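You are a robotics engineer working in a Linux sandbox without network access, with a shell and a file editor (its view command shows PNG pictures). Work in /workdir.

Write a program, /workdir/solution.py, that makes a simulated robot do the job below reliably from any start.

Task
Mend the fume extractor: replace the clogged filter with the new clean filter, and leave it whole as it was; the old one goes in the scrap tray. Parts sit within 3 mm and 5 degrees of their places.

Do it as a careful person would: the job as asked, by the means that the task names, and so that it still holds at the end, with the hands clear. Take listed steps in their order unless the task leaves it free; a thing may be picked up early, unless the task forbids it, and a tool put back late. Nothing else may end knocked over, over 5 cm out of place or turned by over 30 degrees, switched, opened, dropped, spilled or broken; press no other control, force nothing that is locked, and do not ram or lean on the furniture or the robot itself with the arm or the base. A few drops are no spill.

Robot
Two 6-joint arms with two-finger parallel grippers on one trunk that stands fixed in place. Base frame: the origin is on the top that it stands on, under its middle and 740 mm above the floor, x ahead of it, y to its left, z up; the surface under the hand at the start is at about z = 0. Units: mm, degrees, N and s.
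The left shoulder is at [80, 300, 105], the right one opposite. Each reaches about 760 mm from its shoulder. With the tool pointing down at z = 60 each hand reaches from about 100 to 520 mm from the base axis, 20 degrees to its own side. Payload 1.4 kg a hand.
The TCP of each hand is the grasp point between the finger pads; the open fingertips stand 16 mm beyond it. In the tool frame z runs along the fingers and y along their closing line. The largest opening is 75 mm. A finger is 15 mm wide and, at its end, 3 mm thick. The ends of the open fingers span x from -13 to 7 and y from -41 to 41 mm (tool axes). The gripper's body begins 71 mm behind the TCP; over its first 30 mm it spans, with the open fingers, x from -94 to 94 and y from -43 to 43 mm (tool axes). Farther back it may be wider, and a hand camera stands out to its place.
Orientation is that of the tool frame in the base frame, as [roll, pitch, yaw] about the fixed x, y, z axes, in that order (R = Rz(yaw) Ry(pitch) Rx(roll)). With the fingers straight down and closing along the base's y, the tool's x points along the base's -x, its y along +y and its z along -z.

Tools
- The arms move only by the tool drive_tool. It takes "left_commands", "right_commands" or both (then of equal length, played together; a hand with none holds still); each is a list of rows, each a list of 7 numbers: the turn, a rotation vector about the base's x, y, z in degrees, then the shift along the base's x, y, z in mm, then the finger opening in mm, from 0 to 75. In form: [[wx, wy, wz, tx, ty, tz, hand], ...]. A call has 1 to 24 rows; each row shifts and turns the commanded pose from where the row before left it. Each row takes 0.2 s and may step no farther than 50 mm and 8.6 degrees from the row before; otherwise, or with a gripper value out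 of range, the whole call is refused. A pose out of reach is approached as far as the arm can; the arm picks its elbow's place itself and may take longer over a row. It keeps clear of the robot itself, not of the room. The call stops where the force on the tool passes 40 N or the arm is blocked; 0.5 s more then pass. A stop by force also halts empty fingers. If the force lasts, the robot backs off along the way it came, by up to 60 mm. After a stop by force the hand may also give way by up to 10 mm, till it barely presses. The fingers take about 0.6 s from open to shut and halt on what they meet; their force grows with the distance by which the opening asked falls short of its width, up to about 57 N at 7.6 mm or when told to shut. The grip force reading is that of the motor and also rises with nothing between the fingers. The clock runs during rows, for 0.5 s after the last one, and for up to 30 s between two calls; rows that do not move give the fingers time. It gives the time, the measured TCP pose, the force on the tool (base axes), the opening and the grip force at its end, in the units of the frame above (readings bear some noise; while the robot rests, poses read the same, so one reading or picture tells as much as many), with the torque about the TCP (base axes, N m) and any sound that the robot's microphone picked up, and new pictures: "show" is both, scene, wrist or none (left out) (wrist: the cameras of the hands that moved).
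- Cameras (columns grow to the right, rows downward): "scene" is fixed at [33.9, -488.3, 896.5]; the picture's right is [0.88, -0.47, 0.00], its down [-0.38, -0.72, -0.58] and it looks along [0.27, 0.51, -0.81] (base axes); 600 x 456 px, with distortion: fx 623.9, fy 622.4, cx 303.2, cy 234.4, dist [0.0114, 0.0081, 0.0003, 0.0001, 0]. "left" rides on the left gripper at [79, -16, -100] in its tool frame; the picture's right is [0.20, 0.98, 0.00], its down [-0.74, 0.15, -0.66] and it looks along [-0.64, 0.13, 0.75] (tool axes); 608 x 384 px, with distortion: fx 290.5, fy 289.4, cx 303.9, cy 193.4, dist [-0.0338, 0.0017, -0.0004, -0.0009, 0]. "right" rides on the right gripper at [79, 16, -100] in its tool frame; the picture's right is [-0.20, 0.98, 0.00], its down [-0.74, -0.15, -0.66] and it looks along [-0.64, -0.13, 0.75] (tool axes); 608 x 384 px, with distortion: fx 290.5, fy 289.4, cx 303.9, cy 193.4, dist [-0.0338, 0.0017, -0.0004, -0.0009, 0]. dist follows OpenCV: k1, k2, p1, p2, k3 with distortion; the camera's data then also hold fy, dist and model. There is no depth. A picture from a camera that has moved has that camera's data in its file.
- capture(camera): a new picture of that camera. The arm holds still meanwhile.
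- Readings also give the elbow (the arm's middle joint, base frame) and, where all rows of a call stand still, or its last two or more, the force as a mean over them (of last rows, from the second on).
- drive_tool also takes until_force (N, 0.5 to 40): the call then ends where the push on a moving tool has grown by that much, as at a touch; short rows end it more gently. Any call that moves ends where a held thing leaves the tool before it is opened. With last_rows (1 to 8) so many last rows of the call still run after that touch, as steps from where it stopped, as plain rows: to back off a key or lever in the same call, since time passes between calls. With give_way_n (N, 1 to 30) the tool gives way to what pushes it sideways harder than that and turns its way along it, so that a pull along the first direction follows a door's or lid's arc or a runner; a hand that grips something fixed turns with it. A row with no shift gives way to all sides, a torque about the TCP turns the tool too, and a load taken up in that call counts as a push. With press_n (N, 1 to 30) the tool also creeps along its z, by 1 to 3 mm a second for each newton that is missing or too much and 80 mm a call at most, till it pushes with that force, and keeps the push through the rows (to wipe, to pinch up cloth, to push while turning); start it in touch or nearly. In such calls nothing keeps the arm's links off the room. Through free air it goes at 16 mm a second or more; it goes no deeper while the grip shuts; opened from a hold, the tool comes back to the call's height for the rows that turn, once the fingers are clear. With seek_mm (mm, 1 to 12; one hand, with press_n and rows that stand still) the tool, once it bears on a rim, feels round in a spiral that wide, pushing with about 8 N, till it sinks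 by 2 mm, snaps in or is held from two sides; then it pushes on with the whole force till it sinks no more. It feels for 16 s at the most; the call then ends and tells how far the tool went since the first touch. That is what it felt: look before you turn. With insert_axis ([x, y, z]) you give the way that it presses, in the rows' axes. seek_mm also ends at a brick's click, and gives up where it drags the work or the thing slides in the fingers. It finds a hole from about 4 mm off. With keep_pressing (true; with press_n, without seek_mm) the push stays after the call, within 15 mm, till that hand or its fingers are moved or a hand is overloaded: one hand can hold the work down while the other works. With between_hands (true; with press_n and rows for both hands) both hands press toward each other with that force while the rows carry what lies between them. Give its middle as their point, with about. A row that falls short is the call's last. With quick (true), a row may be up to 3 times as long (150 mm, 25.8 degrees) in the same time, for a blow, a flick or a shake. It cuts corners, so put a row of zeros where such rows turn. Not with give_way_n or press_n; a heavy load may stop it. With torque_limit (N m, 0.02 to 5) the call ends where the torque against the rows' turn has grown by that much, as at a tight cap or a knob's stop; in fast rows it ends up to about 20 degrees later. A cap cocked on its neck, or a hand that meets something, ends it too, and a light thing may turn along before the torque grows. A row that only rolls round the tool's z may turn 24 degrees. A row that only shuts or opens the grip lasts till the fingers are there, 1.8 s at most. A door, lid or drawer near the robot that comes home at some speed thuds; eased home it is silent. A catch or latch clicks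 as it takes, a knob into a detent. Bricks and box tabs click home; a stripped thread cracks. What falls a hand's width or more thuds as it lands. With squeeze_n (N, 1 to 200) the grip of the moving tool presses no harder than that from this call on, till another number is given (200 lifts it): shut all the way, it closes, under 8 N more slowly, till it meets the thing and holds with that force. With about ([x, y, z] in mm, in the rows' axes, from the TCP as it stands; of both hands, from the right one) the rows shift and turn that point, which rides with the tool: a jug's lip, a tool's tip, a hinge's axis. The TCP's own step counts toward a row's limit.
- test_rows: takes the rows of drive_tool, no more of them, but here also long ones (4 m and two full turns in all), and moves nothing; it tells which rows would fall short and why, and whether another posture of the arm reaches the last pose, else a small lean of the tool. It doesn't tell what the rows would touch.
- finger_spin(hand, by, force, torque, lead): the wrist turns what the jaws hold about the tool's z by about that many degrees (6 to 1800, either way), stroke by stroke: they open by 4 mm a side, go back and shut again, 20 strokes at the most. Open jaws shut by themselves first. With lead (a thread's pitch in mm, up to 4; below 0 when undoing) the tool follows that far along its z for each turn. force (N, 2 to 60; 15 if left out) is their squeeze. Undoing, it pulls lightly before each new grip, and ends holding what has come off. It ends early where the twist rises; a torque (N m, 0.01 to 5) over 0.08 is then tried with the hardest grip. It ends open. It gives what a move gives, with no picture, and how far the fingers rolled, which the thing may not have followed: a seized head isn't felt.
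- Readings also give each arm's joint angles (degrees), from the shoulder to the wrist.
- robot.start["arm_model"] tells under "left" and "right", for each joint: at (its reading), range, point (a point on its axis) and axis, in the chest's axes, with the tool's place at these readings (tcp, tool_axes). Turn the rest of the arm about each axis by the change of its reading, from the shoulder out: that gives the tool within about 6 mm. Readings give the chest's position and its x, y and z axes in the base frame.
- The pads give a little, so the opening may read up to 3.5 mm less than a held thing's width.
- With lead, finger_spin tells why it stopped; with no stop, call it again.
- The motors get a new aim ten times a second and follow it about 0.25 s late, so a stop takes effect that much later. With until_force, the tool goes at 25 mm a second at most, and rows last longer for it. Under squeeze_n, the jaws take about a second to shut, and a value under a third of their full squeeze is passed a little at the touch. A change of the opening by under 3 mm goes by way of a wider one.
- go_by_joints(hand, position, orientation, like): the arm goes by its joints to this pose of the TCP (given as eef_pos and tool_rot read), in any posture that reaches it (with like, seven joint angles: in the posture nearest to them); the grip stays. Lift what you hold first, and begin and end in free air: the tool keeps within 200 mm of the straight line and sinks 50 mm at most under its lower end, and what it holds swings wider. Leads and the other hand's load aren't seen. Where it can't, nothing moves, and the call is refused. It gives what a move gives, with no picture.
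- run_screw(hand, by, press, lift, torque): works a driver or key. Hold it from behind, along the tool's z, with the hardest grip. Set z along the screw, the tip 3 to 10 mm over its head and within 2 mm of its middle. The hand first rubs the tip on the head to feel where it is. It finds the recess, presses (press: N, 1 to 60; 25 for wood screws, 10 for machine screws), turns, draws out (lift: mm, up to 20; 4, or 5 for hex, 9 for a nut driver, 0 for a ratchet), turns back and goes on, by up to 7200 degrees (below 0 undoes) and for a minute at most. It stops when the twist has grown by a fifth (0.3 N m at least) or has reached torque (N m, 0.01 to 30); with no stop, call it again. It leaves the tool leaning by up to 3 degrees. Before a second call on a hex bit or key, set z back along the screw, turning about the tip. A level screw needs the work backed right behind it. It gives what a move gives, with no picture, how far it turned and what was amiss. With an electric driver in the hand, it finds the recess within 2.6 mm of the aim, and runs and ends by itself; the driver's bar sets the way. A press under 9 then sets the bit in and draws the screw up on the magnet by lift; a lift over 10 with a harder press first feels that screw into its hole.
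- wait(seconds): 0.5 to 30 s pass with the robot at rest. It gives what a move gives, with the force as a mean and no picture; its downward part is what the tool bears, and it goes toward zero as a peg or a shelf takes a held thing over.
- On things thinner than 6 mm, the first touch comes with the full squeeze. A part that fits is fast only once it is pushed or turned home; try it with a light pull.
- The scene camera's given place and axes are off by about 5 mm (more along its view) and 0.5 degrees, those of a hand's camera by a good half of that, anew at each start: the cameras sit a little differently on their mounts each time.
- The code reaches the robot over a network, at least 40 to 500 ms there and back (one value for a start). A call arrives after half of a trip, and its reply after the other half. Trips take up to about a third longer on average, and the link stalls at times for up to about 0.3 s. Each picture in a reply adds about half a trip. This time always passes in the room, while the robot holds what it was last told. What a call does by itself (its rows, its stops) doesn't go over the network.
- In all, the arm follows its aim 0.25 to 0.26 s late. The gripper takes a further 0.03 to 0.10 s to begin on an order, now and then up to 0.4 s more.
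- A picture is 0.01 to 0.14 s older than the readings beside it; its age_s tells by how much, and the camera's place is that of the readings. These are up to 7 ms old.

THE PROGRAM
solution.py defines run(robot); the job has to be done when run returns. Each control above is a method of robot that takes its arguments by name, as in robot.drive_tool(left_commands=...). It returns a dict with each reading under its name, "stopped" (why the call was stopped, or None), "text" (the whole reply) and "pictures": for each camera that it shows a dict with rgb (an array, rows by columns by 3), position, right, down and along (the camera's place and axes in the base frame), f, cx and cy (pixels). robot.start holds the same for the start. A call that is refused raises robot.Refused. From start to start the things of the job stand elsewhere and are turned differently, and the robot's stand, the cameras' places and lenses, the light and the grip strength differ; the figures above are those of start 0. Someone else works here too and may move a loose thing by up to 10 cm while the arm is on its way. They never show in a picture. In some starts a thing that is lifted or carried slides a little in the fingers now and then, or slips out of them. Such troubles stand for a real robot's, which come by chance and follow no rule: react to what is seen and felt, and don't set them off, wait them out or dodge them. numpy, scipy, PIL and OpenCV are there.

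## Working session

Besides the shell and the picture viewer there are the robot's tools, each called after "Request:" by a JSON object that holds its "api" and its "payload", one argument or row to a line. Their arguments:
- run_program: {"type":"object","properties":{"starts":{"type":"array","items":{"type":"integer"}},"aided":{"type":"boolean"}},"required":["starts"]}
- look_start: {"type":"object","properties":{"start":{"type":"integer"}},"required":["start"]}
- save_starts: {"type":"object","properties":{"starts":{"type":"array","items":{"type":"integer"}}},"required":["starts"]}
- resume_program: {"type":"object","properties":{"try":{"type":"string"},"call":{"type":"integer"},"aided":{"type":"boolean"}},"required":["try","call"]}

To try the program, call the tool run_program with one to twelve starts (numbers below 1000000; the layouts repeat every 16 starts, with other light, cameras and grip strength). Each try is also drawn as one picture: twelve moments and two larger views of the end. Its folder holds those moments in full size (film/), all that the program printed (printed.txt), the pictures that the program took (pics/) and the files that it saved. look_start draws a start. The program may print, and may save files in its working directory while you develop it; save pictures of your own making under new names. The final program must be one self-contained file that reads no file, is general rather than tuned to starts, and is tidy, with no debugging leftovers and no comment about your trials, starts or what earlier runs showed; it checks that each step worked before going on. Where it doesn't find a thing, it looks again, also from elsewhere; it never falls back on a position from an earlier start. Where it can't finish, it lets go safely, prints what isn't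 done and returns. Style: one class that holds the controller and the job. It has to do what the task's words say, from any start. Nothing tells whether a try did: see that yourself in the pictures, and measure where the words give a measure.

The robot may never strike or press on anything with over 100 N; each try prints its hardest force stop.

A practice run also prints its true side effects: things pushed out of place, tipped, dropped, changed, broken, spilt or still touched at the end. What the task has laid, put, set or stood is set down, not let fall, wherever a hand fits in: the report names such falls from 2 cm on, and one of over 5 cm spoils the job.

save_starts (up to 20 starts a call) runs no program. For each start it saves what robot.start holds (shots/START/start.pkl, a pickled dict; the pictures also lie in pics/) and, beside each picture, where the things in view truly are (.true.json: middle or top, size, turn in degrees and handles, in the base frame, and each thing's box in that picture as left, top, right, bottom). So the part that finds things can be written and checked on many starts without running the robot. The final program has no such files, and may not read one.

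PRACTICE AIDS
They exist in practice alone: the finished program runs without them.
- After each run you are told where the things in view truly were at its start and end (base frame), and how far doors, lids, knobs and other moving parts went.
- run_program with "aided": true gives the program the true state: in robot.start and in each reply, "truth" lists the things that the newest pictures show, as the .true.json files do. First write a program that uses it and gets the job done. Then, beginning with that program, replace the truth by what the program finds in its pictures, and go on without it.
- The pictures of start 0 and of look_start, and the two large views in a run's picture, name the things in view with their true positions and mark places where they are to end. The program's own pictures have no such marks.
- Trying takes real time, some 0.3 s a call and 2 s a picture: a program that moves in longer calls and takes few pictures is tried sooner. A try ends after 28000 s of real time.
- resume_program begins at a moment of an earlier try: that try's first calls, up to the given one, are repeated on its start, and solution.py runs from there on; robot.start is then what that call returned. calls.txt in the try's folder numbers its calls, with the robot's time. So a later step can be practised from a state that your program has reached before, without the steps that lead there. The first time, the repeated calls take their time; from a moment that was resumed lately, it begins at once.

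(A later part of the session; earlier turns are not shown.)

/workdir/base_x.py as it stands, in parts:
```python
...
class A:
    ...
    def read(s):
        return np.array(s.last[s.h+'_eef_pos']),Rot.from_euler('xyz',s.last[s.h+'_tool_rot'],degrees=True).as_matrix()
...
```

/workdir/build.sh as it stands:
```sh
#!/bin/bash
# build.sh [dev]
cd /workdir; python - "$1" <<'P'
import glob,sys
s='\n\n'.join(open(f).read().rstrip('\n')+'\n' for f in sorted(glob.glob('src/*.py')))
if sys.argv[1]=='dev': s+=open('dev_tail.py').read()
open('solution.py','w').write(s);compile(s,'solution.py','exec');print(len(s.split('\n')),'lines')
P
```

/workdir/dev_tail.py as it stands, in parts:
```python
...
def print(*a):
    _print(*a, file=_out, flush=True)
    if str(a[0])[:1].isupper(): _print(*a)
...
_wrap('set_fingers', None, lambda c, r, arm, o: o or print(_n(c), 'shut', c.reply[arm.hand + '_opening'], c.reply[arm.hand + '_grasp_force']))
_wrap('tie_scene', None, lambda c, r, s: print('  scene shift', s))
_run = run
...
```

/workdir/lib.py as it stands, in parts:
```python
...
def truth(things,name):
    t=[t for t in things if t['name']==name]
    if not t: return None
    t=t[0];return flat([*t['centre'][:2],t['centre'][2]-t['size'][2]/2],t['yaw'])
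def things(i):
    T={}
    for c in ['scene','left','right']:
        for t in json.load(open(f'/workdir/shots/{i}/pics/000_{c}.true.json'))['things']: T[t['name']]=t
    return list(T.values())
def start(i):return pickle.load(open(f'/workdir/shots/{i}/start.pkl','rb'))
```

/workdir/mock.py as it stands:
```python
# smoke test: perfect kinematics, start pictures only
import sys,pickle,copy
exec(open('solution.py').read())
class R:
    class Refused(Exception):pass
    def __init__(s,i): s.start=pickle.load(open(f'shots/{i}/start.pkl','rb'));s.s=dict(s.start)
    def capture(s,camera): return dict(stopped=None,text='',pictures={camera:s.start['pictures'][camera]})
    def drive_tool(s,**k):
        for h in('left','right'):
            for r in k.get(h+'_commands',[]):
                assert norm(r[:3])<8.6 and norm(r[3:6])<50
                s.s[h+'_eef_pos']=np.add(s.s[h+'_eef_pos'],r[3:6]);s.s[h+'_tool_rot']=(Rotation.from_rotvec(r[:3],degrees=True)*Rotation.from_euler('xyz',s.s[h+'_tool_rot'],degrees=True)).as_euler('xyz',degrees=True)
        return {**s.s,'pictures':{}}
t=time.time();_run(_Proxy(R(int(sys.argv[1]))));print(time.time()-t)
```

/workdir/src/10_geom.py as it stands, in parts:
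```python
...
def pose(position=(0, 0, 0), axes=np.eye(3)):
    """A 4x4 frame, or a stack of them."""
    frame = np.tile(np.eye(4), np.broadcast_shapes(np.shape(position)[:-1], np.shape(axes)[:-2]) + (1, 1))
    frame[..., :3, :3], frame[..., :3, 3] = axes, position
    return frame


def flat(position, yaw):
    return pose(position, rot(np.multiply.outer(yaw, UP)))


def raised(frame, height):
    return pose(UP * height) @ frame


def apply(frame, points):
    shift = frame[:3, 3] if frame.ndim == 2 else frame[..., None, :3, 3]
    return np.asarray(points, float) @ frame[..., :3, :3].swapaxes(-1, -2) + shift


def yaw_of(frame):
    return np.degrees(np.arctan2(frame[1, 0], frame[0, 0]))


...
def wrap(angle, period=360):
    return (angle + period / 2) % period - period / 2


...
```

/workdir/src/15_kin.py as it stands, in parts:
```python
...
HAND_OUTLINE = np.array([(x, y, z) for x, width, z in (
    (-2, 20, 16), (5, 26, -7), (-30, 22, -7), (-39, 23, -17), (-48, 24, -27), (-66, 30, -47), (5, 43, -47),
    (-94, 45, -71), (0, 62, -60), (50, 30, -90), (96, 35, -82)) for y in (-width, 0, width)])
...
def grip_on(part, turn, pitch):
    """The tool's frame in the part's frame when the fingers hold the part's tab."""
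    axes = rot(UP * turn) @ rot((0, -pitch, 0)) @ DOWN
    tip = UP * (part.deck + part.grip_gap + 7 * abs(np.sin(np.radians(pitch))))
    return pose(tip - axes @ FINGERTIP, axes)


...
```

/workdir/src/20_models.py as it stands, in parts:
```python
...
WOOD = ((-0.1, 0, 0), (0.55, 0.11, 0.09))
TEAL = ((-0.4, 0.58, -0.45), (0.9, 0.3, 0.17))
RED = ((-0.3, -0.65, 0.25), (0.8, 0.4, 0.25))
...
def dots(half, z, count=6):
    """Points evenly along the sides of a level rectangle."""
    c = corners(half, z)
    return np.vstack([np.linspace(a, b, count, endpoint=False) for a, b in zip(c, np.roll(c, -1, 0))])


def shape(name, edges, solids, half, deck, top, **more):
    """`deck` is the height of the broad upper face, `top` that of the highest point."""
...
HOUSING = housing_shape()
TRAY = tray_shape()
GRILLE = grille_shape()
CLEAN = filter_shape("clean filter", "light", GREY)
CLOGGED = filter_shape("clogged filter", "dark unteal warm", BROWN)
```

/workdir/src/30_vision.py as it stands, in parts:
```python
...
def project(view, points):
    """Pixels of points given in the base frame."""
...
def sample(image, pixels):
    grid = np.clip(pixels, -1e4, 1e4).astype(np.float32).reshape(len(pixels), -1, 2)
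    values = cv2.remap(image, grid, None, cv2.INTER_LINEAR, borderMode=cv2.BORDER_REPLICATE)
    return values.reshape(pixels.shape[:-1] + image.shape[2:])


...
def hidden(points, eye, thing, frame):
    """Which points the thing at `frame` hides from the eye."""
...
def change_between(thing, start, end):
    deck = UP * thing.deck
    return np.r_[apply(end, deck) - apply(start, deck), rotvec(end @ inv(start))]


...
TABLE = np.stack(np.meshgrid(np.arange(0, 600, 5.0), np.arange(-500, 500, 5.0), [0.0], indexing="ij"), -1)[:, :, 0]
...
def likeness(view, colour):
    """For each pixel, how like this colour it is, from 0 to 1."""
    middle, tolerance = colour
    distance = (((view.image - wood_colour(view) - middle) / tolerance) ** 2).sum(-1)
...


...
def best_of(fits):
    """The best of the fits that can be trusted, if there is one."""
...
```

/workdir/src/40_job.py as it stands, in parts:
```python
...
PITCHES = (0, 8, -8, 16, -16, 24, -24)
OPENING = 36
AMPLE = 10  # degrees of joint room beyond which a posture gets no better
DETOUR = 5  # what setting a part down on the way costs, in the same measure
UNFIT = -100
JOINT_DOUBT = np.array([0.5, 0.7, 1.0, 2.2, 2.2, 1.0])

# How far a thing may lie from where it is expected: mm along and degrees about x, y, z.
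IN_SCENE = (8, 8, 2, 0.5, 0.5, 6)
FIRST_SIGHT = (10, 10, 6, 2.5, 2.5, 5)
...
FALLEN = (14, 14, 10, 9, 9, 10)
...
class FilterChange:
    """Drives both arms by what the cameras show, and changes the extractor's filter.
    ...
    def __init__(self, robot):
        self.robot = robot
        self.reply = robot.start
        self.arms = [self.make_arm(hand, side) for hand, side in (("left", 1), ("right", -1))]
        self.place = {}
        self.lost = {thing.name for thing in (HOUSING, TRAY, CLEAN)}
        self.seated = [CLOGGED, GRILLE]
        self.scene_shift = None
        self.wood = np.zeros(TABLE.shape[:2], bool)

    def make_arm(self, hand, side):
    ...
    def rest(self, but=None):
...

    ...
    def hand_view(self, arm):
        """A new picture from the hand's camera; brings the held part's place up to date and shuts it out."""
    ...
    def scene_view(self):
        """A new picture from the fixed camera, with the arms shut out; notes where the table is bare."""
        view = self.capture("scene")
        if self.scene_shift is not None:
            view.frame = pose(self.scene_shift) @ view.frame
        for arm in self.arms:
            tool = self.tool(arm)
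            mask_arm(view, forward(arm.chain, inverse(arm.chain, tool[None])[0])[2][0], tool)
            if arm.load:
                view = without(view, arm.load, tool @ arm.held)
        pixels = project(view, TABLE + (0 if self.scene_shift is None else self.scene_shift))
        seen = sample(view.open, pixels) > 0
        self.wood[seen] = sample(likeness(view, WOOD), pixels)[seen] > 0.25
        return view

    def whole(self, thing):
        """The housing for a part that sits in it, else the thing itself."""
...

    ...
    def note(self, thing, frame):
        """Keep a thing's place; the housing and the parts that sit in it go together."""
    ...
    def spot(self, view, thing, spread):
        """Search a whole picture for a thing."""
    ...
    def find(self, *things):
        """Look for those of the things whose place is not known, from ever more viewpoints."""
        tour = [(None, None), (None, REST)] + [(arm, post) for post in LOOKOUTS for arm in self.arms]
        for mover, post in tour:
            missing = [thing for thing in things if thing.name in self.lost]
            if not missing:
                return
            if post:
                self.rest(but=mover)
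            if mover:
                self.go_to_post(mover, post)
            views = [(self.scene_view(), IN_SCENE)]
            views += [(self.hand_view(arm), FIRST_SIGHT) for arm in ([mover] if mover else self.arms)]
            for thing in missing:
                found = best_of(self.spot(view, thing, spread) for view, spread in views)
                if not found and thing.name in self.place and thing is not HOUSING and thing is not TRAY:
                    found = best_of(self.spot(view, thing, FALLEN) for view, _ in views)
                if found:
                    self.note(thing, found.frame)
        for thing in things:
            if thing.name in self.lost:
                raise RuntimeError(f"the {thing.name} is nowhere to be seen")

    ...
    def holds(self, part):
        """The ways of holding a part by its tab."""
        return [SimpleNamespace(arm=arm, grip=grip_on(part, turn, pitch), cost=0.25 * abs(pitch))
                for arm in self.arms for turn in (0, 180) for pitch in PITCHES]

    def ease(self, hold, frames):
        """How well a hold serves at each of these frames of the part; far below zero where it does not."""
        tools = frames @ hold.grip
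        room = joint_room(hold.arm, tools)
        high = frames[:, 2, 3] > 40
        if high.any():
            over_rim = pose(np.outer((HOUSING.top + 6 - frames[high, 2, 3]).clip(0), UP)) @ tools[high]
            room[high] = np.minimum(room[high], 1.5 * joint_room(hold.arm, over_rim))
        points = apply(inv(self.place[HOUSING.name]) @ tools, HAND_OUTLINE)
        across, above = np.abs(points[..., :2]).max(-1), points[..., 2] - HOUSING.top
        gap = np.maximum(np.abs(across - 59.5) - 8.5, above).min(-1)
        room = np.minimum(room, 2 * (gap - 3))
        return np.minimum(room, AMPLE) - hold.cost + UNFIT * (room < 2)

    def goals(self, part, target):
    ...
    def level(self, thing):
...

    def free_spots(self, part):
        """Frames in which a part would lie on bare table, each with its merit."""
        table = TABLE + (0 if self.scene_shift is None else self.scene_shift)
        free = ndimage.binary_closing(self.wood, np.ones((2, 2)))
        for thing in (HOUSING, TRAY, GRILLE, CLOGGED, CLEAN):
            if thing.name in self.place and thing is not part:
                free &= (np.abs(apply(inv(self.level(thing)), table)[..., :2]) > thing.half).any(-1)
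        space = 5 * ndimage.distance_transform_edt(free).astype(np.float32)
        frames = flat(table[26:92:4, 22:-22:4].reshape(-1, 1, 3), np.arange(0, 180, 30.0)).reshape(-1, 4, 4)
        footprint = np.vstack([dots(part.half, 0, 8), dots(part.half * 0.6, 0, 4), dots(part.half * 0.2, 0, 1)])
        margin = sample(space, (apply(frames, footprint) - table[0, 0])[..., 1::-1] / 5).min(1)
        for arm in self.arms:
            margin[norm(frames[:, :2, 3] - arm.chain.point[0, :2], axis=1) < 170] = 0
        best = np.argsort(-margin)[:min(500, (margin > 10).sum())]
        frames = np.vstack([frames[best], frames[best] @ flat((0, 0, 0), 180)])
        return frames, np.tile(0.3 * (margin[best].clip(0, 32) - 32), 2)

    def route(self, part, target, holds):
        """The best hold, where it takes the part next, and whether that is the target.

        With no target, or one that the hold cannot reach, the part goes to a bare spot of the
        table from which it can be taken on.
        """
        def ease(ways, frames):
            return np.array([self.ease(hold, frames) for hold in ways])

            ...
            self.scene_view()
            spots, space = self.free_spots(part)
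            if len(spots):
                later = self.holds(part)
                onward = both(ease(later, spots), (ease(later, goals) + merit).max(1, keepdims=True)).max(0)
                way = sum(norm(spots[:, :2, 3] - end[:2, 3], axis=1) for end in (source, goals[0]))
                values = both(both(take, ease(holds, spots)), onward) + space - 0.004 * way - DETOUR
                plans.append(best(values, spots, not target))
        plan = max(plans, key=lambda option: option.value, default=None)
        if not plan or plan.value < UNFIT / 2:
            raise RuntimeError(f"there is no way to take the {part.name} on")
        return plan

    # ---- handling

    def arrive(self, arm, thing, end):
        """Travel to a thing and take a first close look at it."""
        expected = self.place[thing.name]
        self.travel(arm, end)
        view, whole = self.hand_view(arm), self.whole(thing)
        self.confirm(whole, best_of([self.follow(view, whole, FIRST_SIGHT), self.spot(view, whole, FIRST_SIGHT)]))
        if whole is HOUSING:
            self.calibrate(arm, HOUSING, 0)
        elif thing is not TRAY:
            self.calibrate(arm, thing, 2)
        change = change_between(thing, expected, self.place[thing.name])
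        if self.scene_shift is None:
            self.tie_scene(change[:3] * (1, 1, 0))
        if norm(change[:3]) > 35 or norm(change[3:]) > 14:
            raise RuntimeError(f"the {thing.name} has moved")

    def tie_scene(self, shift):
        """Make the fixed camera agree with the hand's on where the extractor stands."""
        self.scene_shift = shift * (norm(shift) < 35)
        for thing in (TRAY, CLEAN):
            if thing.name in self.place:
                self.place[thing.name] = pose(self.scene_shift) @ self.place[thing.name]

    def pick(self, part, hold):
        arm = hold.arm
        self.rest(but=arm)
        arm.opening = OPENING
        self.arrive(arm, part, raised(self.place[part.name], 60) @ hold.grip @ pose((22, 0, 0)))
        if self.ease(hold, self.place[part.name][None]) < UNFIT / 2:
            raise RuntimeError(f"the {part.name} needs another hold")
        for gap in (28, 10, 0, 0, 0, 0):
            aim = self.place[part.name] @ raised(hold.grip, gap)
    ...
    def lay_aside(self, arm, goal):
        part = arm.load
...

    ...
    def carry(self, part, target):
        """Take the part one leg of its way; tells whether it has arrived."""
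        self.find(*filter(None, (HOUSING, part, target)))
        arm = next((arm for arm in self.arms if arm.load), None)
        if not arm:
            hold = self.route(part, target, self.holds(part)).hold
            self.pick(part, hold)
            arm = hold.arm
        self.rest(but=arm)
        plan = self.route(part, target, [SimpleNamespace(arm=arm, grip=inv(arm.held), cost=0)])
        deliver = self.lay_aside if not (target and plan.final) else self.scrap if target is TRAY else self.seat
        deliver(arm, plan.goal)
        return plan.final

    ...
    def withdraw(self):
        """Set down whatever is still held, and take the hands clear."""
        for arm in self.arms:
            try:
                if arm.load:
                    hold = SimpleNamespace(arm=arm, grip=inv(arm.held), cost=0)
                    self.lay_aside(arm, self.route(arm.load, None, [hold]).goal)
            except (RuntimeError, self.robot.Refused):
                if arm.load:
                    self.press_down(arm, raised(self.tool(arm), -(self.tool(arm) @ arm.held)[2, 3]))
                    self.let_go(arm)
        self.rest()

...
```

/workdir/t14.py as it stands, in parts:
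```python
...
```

View /workdir/v/a.png

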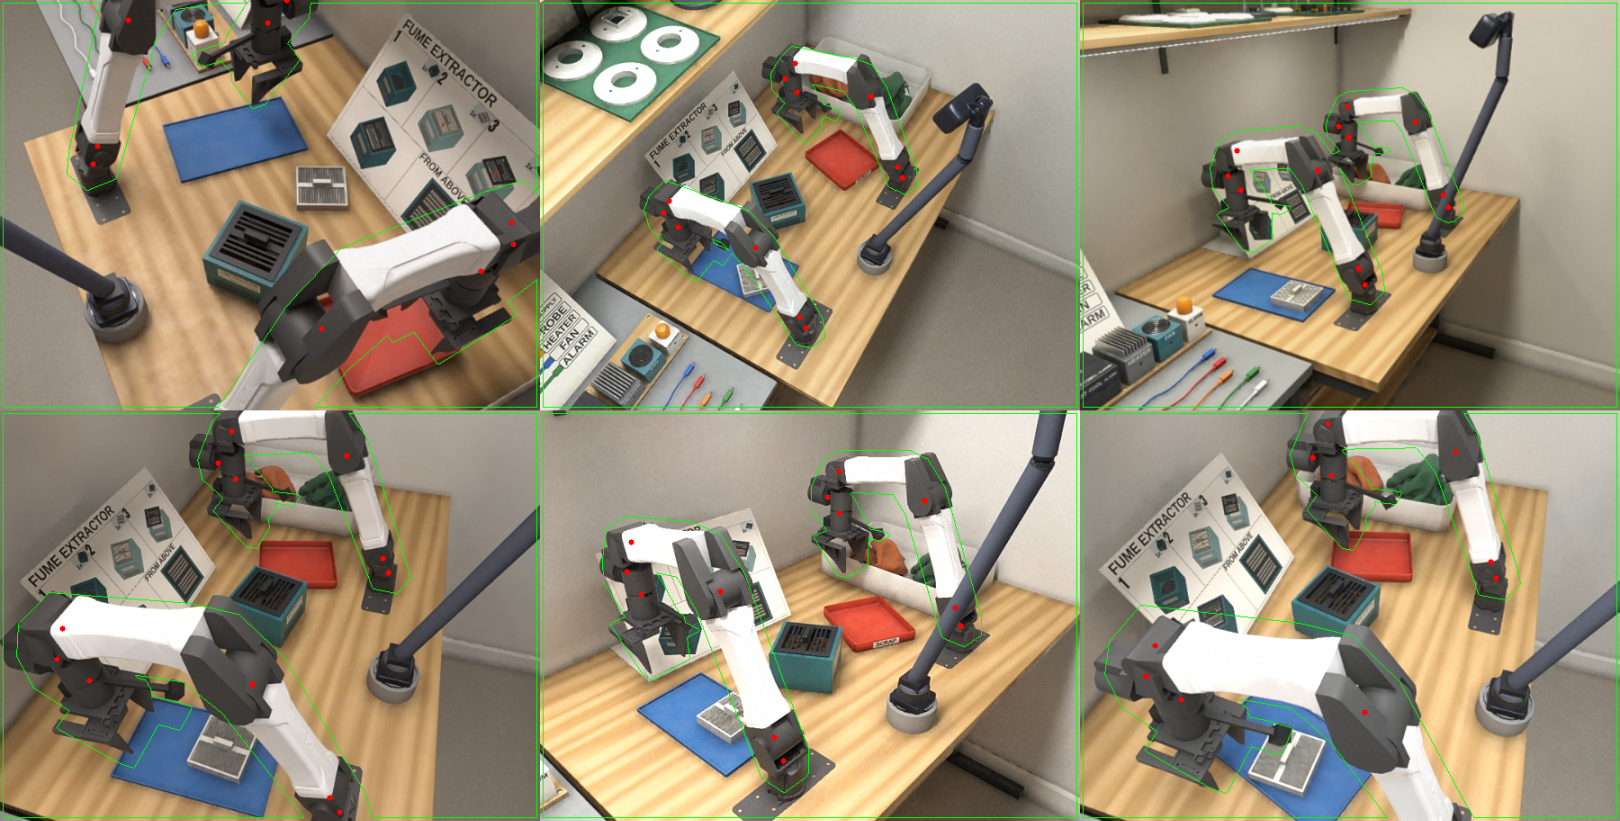

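```bash
cd /workdir && python - <<'E'
def sub(p,pairs):
    s=open(p).read()
    for a,b in pairs:
        assert s.count(a)==1,(s.count(a),a)
        s=s.replace(a,b)
    open(p,'w').write(s)
open('ed.py','w').write('''def sub(p,pairs):
    s=open(p).read()
    for a,b in pairs:
        assert s.count(a)==1,(s.count(a),a)
        s=s.replace(a,b)
    open(p,'w').write(s)
''')
sub('src/20_models.py',[('TEAL = ((','BLUE = ((-0.3, 0.33, -0.6), (0.5, 0.2, 0.11))\nTEAL = ((')])
sub('src/40_job.py',[
('''        self.scene_shift = None
        self.wood = np.zeros(TABLE.shape[:2], bool)
''','''        self.scene_shift = np.zeros(3)
        self.housing_in_scene = None
        self.bare = {colour: np.zeros(TABLE.shape[:2], bool) for colour in (WOOD, BLUE)}
'''),
('''notes where the table is bare."""
        view = self.capture("scene")
        if self.scene_shift is not None:
            view.frame = pose(self.scene_shift) @ view.frame
''','''notes where table and board are bare."""
        view = self.capture("scene")
        view.frame = pose(self.scene_shift) @ view.frame
'''),
('''        pixels = project(view, TABLE + (0 if self.scene_shift is None else self.scene_shift))
        seen = sample(view.open, pixels) > 0
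        self.wood[seen] = sample(likeness(view, WOOD), pixels)[seen] > 0.25
        return view
''','''        pixels = project(view, TABLE + self.scene_shift)
        unseen = sample(cv2.erode(view.open, np.ones((11, 11))), pixels) == 0
        for colour, bare in self.bare.items():
            self.bare[colour] = bare & unseen | (sample(likeness(view, colour), pixels) > 0.25)
        return view
'''),
('''            views = [(self.scene_view(), IN_SCENE)]
            views += [(self.hand_view(arm), FIRST_SIGHT) for arm in ([mover] if mover else self.arms)]
            for thing in missing:
                found = best_of(self.spot(view, thing, spread) for view, spread in views)
                if not found and thing.name in self.place and thing is not HOUSING and thing is not TRAY:
                    found = best_of(self.spot(view, thing, FALLEN) for view, _ in views)
''','''            scene, close = self.scene_view(), [self.hand_view(arm) for arm in ([mover] if mover else self.arms)]
            for thing in missing:
                found = self.spot(scene, thing, IN_SCENE)
                if found and thing is HOUSING:
                    self.housing_in_scene = found.frame
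                found = found or best_of(self.spot(view, thing, FIRST_SIGHT) for view in close)
                if not found and thing.name in self.place and thing is not HOUSING and thing is not TRAY:
                    found = best_of(self.spot(view, thing, FALLEN) for view in (scene, *close))
'''),
('''        return [SimpleNamespace(arm=arm, grip=grip_on(part, turn, pitch), cost=0.25 * abs(pitch))
                for arm in self.arms for turn in (0, 180) for pitch in PITCHES]
''','''        return [SimpleNamespace(arm=arm, turn=turn, grip=grip_on(part, turn, pitch), cost=0.25 * abs(pitch), need=3.5)
                for arm in self.arms for turn in (0, 180) for pitch in PITCHES]

    def present_hold(self, arm):
        return SimpleNamespace(arm=arm, grip=inv(arm.held), cost=0, need=0.5)
'''),
('''        room = np.minimum(room, 2 * (gap - 3))
        return np.minimum(room, AMPLE) - hold.cost + UNFIT * (room < 2)
''','''        gap = np.minimum(gap, norm(apply(tools, HAND_OUTLINE)[..., :2], axis=-1).min(-1) - TRUNK)
        room = np.minimum(room, 2 * (gap - 2))
        return np.minimum(room, AMPLE) - hold.cost + UNFIT * (room < hold.need)
'''),
('UNFIT = -100\n','UNFIT = -100\nTRUNK = 55  # how far the hands keep from the middle of the robot\'s trunk\n'),
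])
s=open('src/40_job.py').read()
a=s.index('    def free_spots');b=s.index('    def route')
s=s[:a]+'''    def free_spots(self, part):
        """Frames in which a part would lie on the bare table or board, each with its merit."""
        table = TABLE + self.scene_shift
        vacant = np.ones(table.shape[:2], bool)
        for thing in (HOUSING, TRAY, GRILLE, CLOGGED, CLEAN):
            if thing.name in self.place and thing is not part:
                vacant &= (np.abs(apply(inv(self.level(thing)), table)[..., :2]) > thing.half).any(-1)
        frames = flat(table[22:92:3, 22:-22:3].reshape(-1, 1, 3), np.arange(0, 180, 30.0)).reshape(-1, 4, 4)
        footprint = np.vstack([dots(part.half, 0, 8), dots(part.half * 0.6, 0, 4), dots(part.half * 0.2, 0, 1)])
        cells = (apply(frames, footprint) - table[0, 0])[..., 1::-1] / 5
        margin = np.zeros(len(frames))
        for bare in self.bare.values():
            space = ndimage.distance_transform_edt(vacant & ndimage.binary_closing(bare, np.ones((2, 2))))
            margin = np.maximum(margin, 5 * sample(space.astype(np.float32), cells).min(1))
        for arm in self.arms:
            margin[norm(frames[:, :2, 3] - arm.chain.point[0, :2], axis=1) < 170] = 0
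        best = np.flatnonzero(margin > 7)
        best = best[np.argsort(-margin[best])]
        best = best[np.unique(np.geomspace(1, len(best), 700).astype(int) - 1)] if len(best) > 500 else best
        frames = np.vstack([frames[best], frames[best] @ flat((0, 0, 0), 180)])
        return frames, np.tile(0.3 * (margin[best].clip(0, 32) - 32), 2)

'''+s[b:]
open('src/40_job.py','w').write(s)
sub('src/40_job.py',[
('''        plan = max(plans, key=lambda option: option.value, default=None)
        if not plan or plan.value < UNFIT / 2:
            raise RuntimeError(f"there is no way to take the {part.name} on")
        return plan
''','''        plan = max(plans, key=lambda option: option.value, default=None)
        if not plan or plan.value < UNFIT / 2:
            self.rest()
            raise RuntimeError(f"there is no way to take the {part.name} on")
        return plan
'''),
('''        if self.scene_shift is None:
            self.tie_scene(change[:3] * (1, 1, 0))
''','''        if whole is HOUSING and self.housing_in_scene is not None:
            self.tie_scene()
'''),
('''    def tie_scene(self, shift):
        """Make the fixed camera agree with the hand's on where the extractor stands."""
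        self.scene_shift = shift * (norm(shift) < 35)
        for thing in (TRAY, CLEAN):
            if thing.name in self.place:
                self.place[thing.name] = pose(self.scene_shift) @ self.place[thing.name]

    def pick(self, part, hold):
        arm = hold.arm
        self.rest(but=arm)
        arm.opening = OPENING
        self.arrive(arm, part, raised(self.place[part.name], 60) @ hold.grip @ pose((22, 0, 0)))
        if self.ease(hold, self.place[part.name][None]) < UNFIT / 2:
            raise RuntimeError(f"the {part.name} needs another hold")
''','''    def tie_scene(self):
        """Make the fixed camera agree with the hand's on where the extractor stands."""
        shift = change_between(HOUSING, self.housing_in_scene, self.place[HOUSING.name])[:3] * (1, 1, 0)
        self.housing_in_scene = None
        if norm(shift) < 35:
            self.scene_shift += shift
            for thing in (TRAY, CLEAN):
                if thing.name in self.place and self.whole(thing) is thing:
                    self.place[thing.name] = pose(shift) @ self.place[thing.name]

    def approach(self, part, target):
        """Bring a hand over the part; returns the hold that serves best after the close look."""
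        holds = self.holds(part)
        hold = self.route(part, target, holds).hold
        for _ in range(3):
            first = hold
            self.rest(but=hold.arm)
            hold.arm.opening = OPENING
            self.arrive(hold.arm, part, raised(self.place[part.name], 60) @ hold.grip @ pose((22, 0, 0)))
            at_hand = [other for other in holds if other.arm is first.arm and other.turn == first.turn]
            for other in at_hand:
                other.cost -= 2
            hold = self.route(part, target, holds).hold
            if any(hold is other for other in at_hand):
                return hold
        raise RuntimeError(f"no hold on the {part.name} serves")

    def pick(self, part, hold):
        arm = hold.arm
'''),
('''            hold = self.route(part, target, self.holds(part)).hold
            self.pick(part, hold)
''','''            hold = self.approach(part, target)
            self.pick(part, hold)
'''),
('''        plan = self.route(part, target, [SimpleNamespace(arm=arm, grip=inv(arm.held), cost=0)])
''','''        plan = self.route(part, target, [self.present_hold(arm)])
'''),
('''                    hold = SimpleNamespace(arm=arm, grip=inv(arm.held), cost=0)
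                    self.lay_aside(arm, self.route(arm.load, None, [hold]).goal)
''','''                    self.lay_aside(arm, self.route(arm.load, None, [self.present_hold(arm)]).goal)
'''),
])
sub('dev_tail.py',[("lambda c, r, s: print('  scene shift', s)","lambda c, r: print('  scene shift', c.scene_shift)")])
E
cat > plan.py <<'E'
"""offline planning study: true layouts (optionally perturbed), synthetic bare maps"""
from lib import *
import sys
from multiprocessing import Pool
class R:
    class Refused(Exception):pass
    def __init__(s,i): s.start=start(i)
    def capture(s,camera): return dict(pictures={camera:s.start['pictures'][camera]})
def inside(F,half): return (np.abs(apply(inv(F),TABLE)[...,:2])<half).all(-1)
def study(arg):
    i,seed=arg;rng=np.random.default_rng(seed*100+i)
    c=FilterChange(R(i));T=things(i);c.rest=lambda but=None:None
    H=truth(T,'fume extractor');P={}
    c.note(HOUSING,H@flat((0,0,0),YAW.get(i,0)));c.note(TRAY,TR[i]);c.note(CLEAN,CL[i]);
    v=c.scene_view();c.scene_view=lambda:None
    b=[t for t in T if t['name']=='blue parts board'][0];B=flat([*b['centre'][:2],0],b['yaw']);half=np.array(b['size'][:2])/2
    # what the scene camera can ever see
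    px=project(v,TABLE);vis=(np.abs(px/v.centre-1)<.98).all(-1)&(TABLE[...,0]<480)&(np.abs(TABLE[...,1])<430)
    if seed:
        for a in c.arms:a.offset=rng.normal(size=6)*JOINT_DOUBT*.8
        th=(HOUSING,TRAY,CLEAN)[seed%3]
        for _ in range(200):
            a=rng.uniform(0,6.28);F=pose(rng.uniform(40,100)*np.array([np.cos(a),np.sin(a),0]))@c.place[th.name]@flat((0,0,0),rng.uniform(-15,15))
            m=inside(F,th.half);o=np.zeros_like(m)
            for t in (HOUSING,TRAY,CLEAN):
                if t is not th:o|=inside(c.place[t.name],np.add(t.half,10))
            if th is not CLEAN:o|=inside(B,half)
            if not (m&(o|(TABLE[...,0]>490)|(TABLE[...,0]<100))).any(): c.note(th,F);break
    vis&=~hidden(TABLE.reshape(-1,3),v.frame[:3,3],HOUSING,c.place[HOUSING.name]).reshape(vis.shape)
    base=(norm(TABLE[...,:2],axis=-1)<60)|((TABLE[...,0]<100)&(np.abs(np.abs(TABLE[...,1])-300)<105))
    c.bare={WOOD:vis&~inside(B,half+3)&~base,BLUE:vis&inside(B,half-4)}
    out=[]
    for part,target in((GRILLE,None),(CLOGGED,TRAY),(CLEAN,HOUSING),(GRILLE,HOUSING)):
        for leg in range(4):
            try:p=c.route(part,target,c.holds(part))
            except RuntimeError:return '%d/%d FAIL '%arg+' '.join(out)+' '+part.name+' H%s'%c.place[HOUSING.name][:2,3]
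            c.seated=[o for o in c.seated if o is not part];c.place[part.name]=p.goal
            g=p.hold.grip
            out.append('%s%s%d[%.0f]'%(part.name[:3],p.hold.arm.hand[0].upper(),round(np.degrees(np.arcsin(g[2,0]))),p.value)+('' if target and p.final else '(%d,%d)'%tuple(p.goal[:2,3])))
            if p.final:break
        else:return '%d/%d LOOP '%arg+' '.join(out)
        if target is HOUSING:c.seated.append(part)
    return '%d/%d '%arg+' '.join(out)
YAW={};TR={};CL={}
for i in range(16):
    T=things(i);t=[t for t in T if t['name']=='scrap tray'][0]
    TR[i]=truth(T,'scrap tray')@flat((0,0,0),90 if t['size'][0]>t['size'][1] else 0);CL[i]=truth(T,'clean filter')
    YAW[i]=wrap(yaw_of(truth(T,'intake grille'))-yaw_of(truth(T,'fume extractor')))
if __name__=='__main__':
    seeds=eval(sys.argv[1])
    for r in Pool(8).map(study,[(i,s) for s in seeds for i in range(16)]):
        if len(sys.argv)<3 or 'FAIL' in r or 'LOOP' in r:print(r)
E
nproc; grep -n "yaw" t14.py | head; time OMP_NUM_THREADS=1 python plan.py "[0]"
```

```text
2
18:            out+=' | %4.0f %4.0f %3.0f %4.0f s%.2f n%3d sc%4.0f'%(*d,wrap(yaw_of(f.frame)-yaw_of(t),180),f.support,f.points,f.score)
0/0 griR0[3](110,105) cloR0[10] cleL-8[8] griR0[10]
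1/0 griR-8[2](170,-75) cloR-8[8] cleL0[2](110,90) cleR-8[8] griR-8[8]
2/0 griL0[5](350,105) cloR0[10] cleL0[10] griL0[10]
3/0 griR0[3](200,150) cloR-8[8] cleL-8[8] griR0[9]
4/0 griL-8[2](155,-75) cloR-8[7] cleL-8[8] griL-8[8]
5/0 griL0[3](215,105) cloR-24[4] cleL8[8] griL0[9]
6/0 griR0[5](125,-90) cloR0[10] cleL0[5](290,60) cleR0[10] griR0[10]
7/0 griR0[5](230,75) cloR0[10] cleL-16[6] griR0[10]
8/0 griL0[4](125,-105) cloR-8[8] cleL-8[8] griL0[10]
9/0 griL0[-1](110,75) cloL0[9] cleL0[10] griL0[10]
10/0 griR0[1](110,-120) cloR0[10] cleR-16[6] griR0[10]
11/0 griR0[4](230,-270) cloR0[10] cleL-8[7] griR0[10]
12/0 griR0[3](200,-120) cloR-8[8] cleL0[2](245,30) cleR-8[8] griR0[9]
13/0 griR0[1](140,45) cloR0[10] cleL-16[6] griR0[10]
14/0 griL-8[3](185,120) cloL-24[4] cleL-8[8] griL-8[8]
15/0 griR8[2](215,-105) cloR8[5] cleL-16[6] griR8[8]
real	0m14.762s
user	0m28.156s
sys	0m0.409s
```

```bash
cd /workdir && sed -i 's/Pool(8)/Pool(2)/' plan.py && time OMP_NUM_THREADS=1 python plan.py "range(1,13)" q
```

```text
real	2m50.493s
user	5m34.415s
sys	0m1.500s
```

```bash
cd /workdir && ./build.sh dev && python mock.py 0 | tail -3; head -20 dev.txt; rm -f dev.txt log.pkl
```

```text
1227 lines
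Trying again: the extractor is not where it was.
Trying again: the extractor is not where it was.
Not done: take the grille off; put the clogged filter in the scrap tray; fit the clean filter; put the grille back
#6 t0 found extractor [250.9 -23.   -4. ] 126/0 scrap tray [ 273.5 -284.1    3.4] -4/2 clean filter [442.9  74.8   2.2] 151/0
#7 t0 route grille right pitch 0 value 3.2 goal [110. 120.   0.] 120 True
Trying again: the extractor is not where it was.
#13 t0 found extractor [249.  -23.3  -0.9] 126/0
#14 t0 route grille right pitch 0 value 3.2 goal [110. 120.   0.] 120 True
Trying again: the extractor is not where it was.
#19 t0 found extractor [249.  -23.3  -0.9] 126/0
#20 t0 route grille right pitch 0 value 3.2 goal [110. 120.   0.] 120 True
Trying again: the extractor is not where it was.
#25 t0 found extractor [249.  -23.3  -0.9] 126/0
#26 t0 route grille right pitch 0 value 3.2 goal [110. 120.   0.] 120 True
Trying again: the extractor is not where it was.
#31 t0 found extractor [249.  -23.3  -0.9] 126/0
#32 t0 route grille right pitch 0 value 3.2 goal [110. 120.   0.] 120 True
Trying again: the extractor is not where it was.
#37 t0 found extractor [249.  -23.3  -0.9] 126/0
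#38 t0 route grille right pitch 0 value 3.2 goal [110. 120.   0.] 120 True
Trying again: the extractor is not where it was.
#43 t0 found extractor [249.  -23.3  -0.9] 126/0
#44 t0 route grille right pitch 0 value 3.2 goal [110. 120.   0.] 120 True
```

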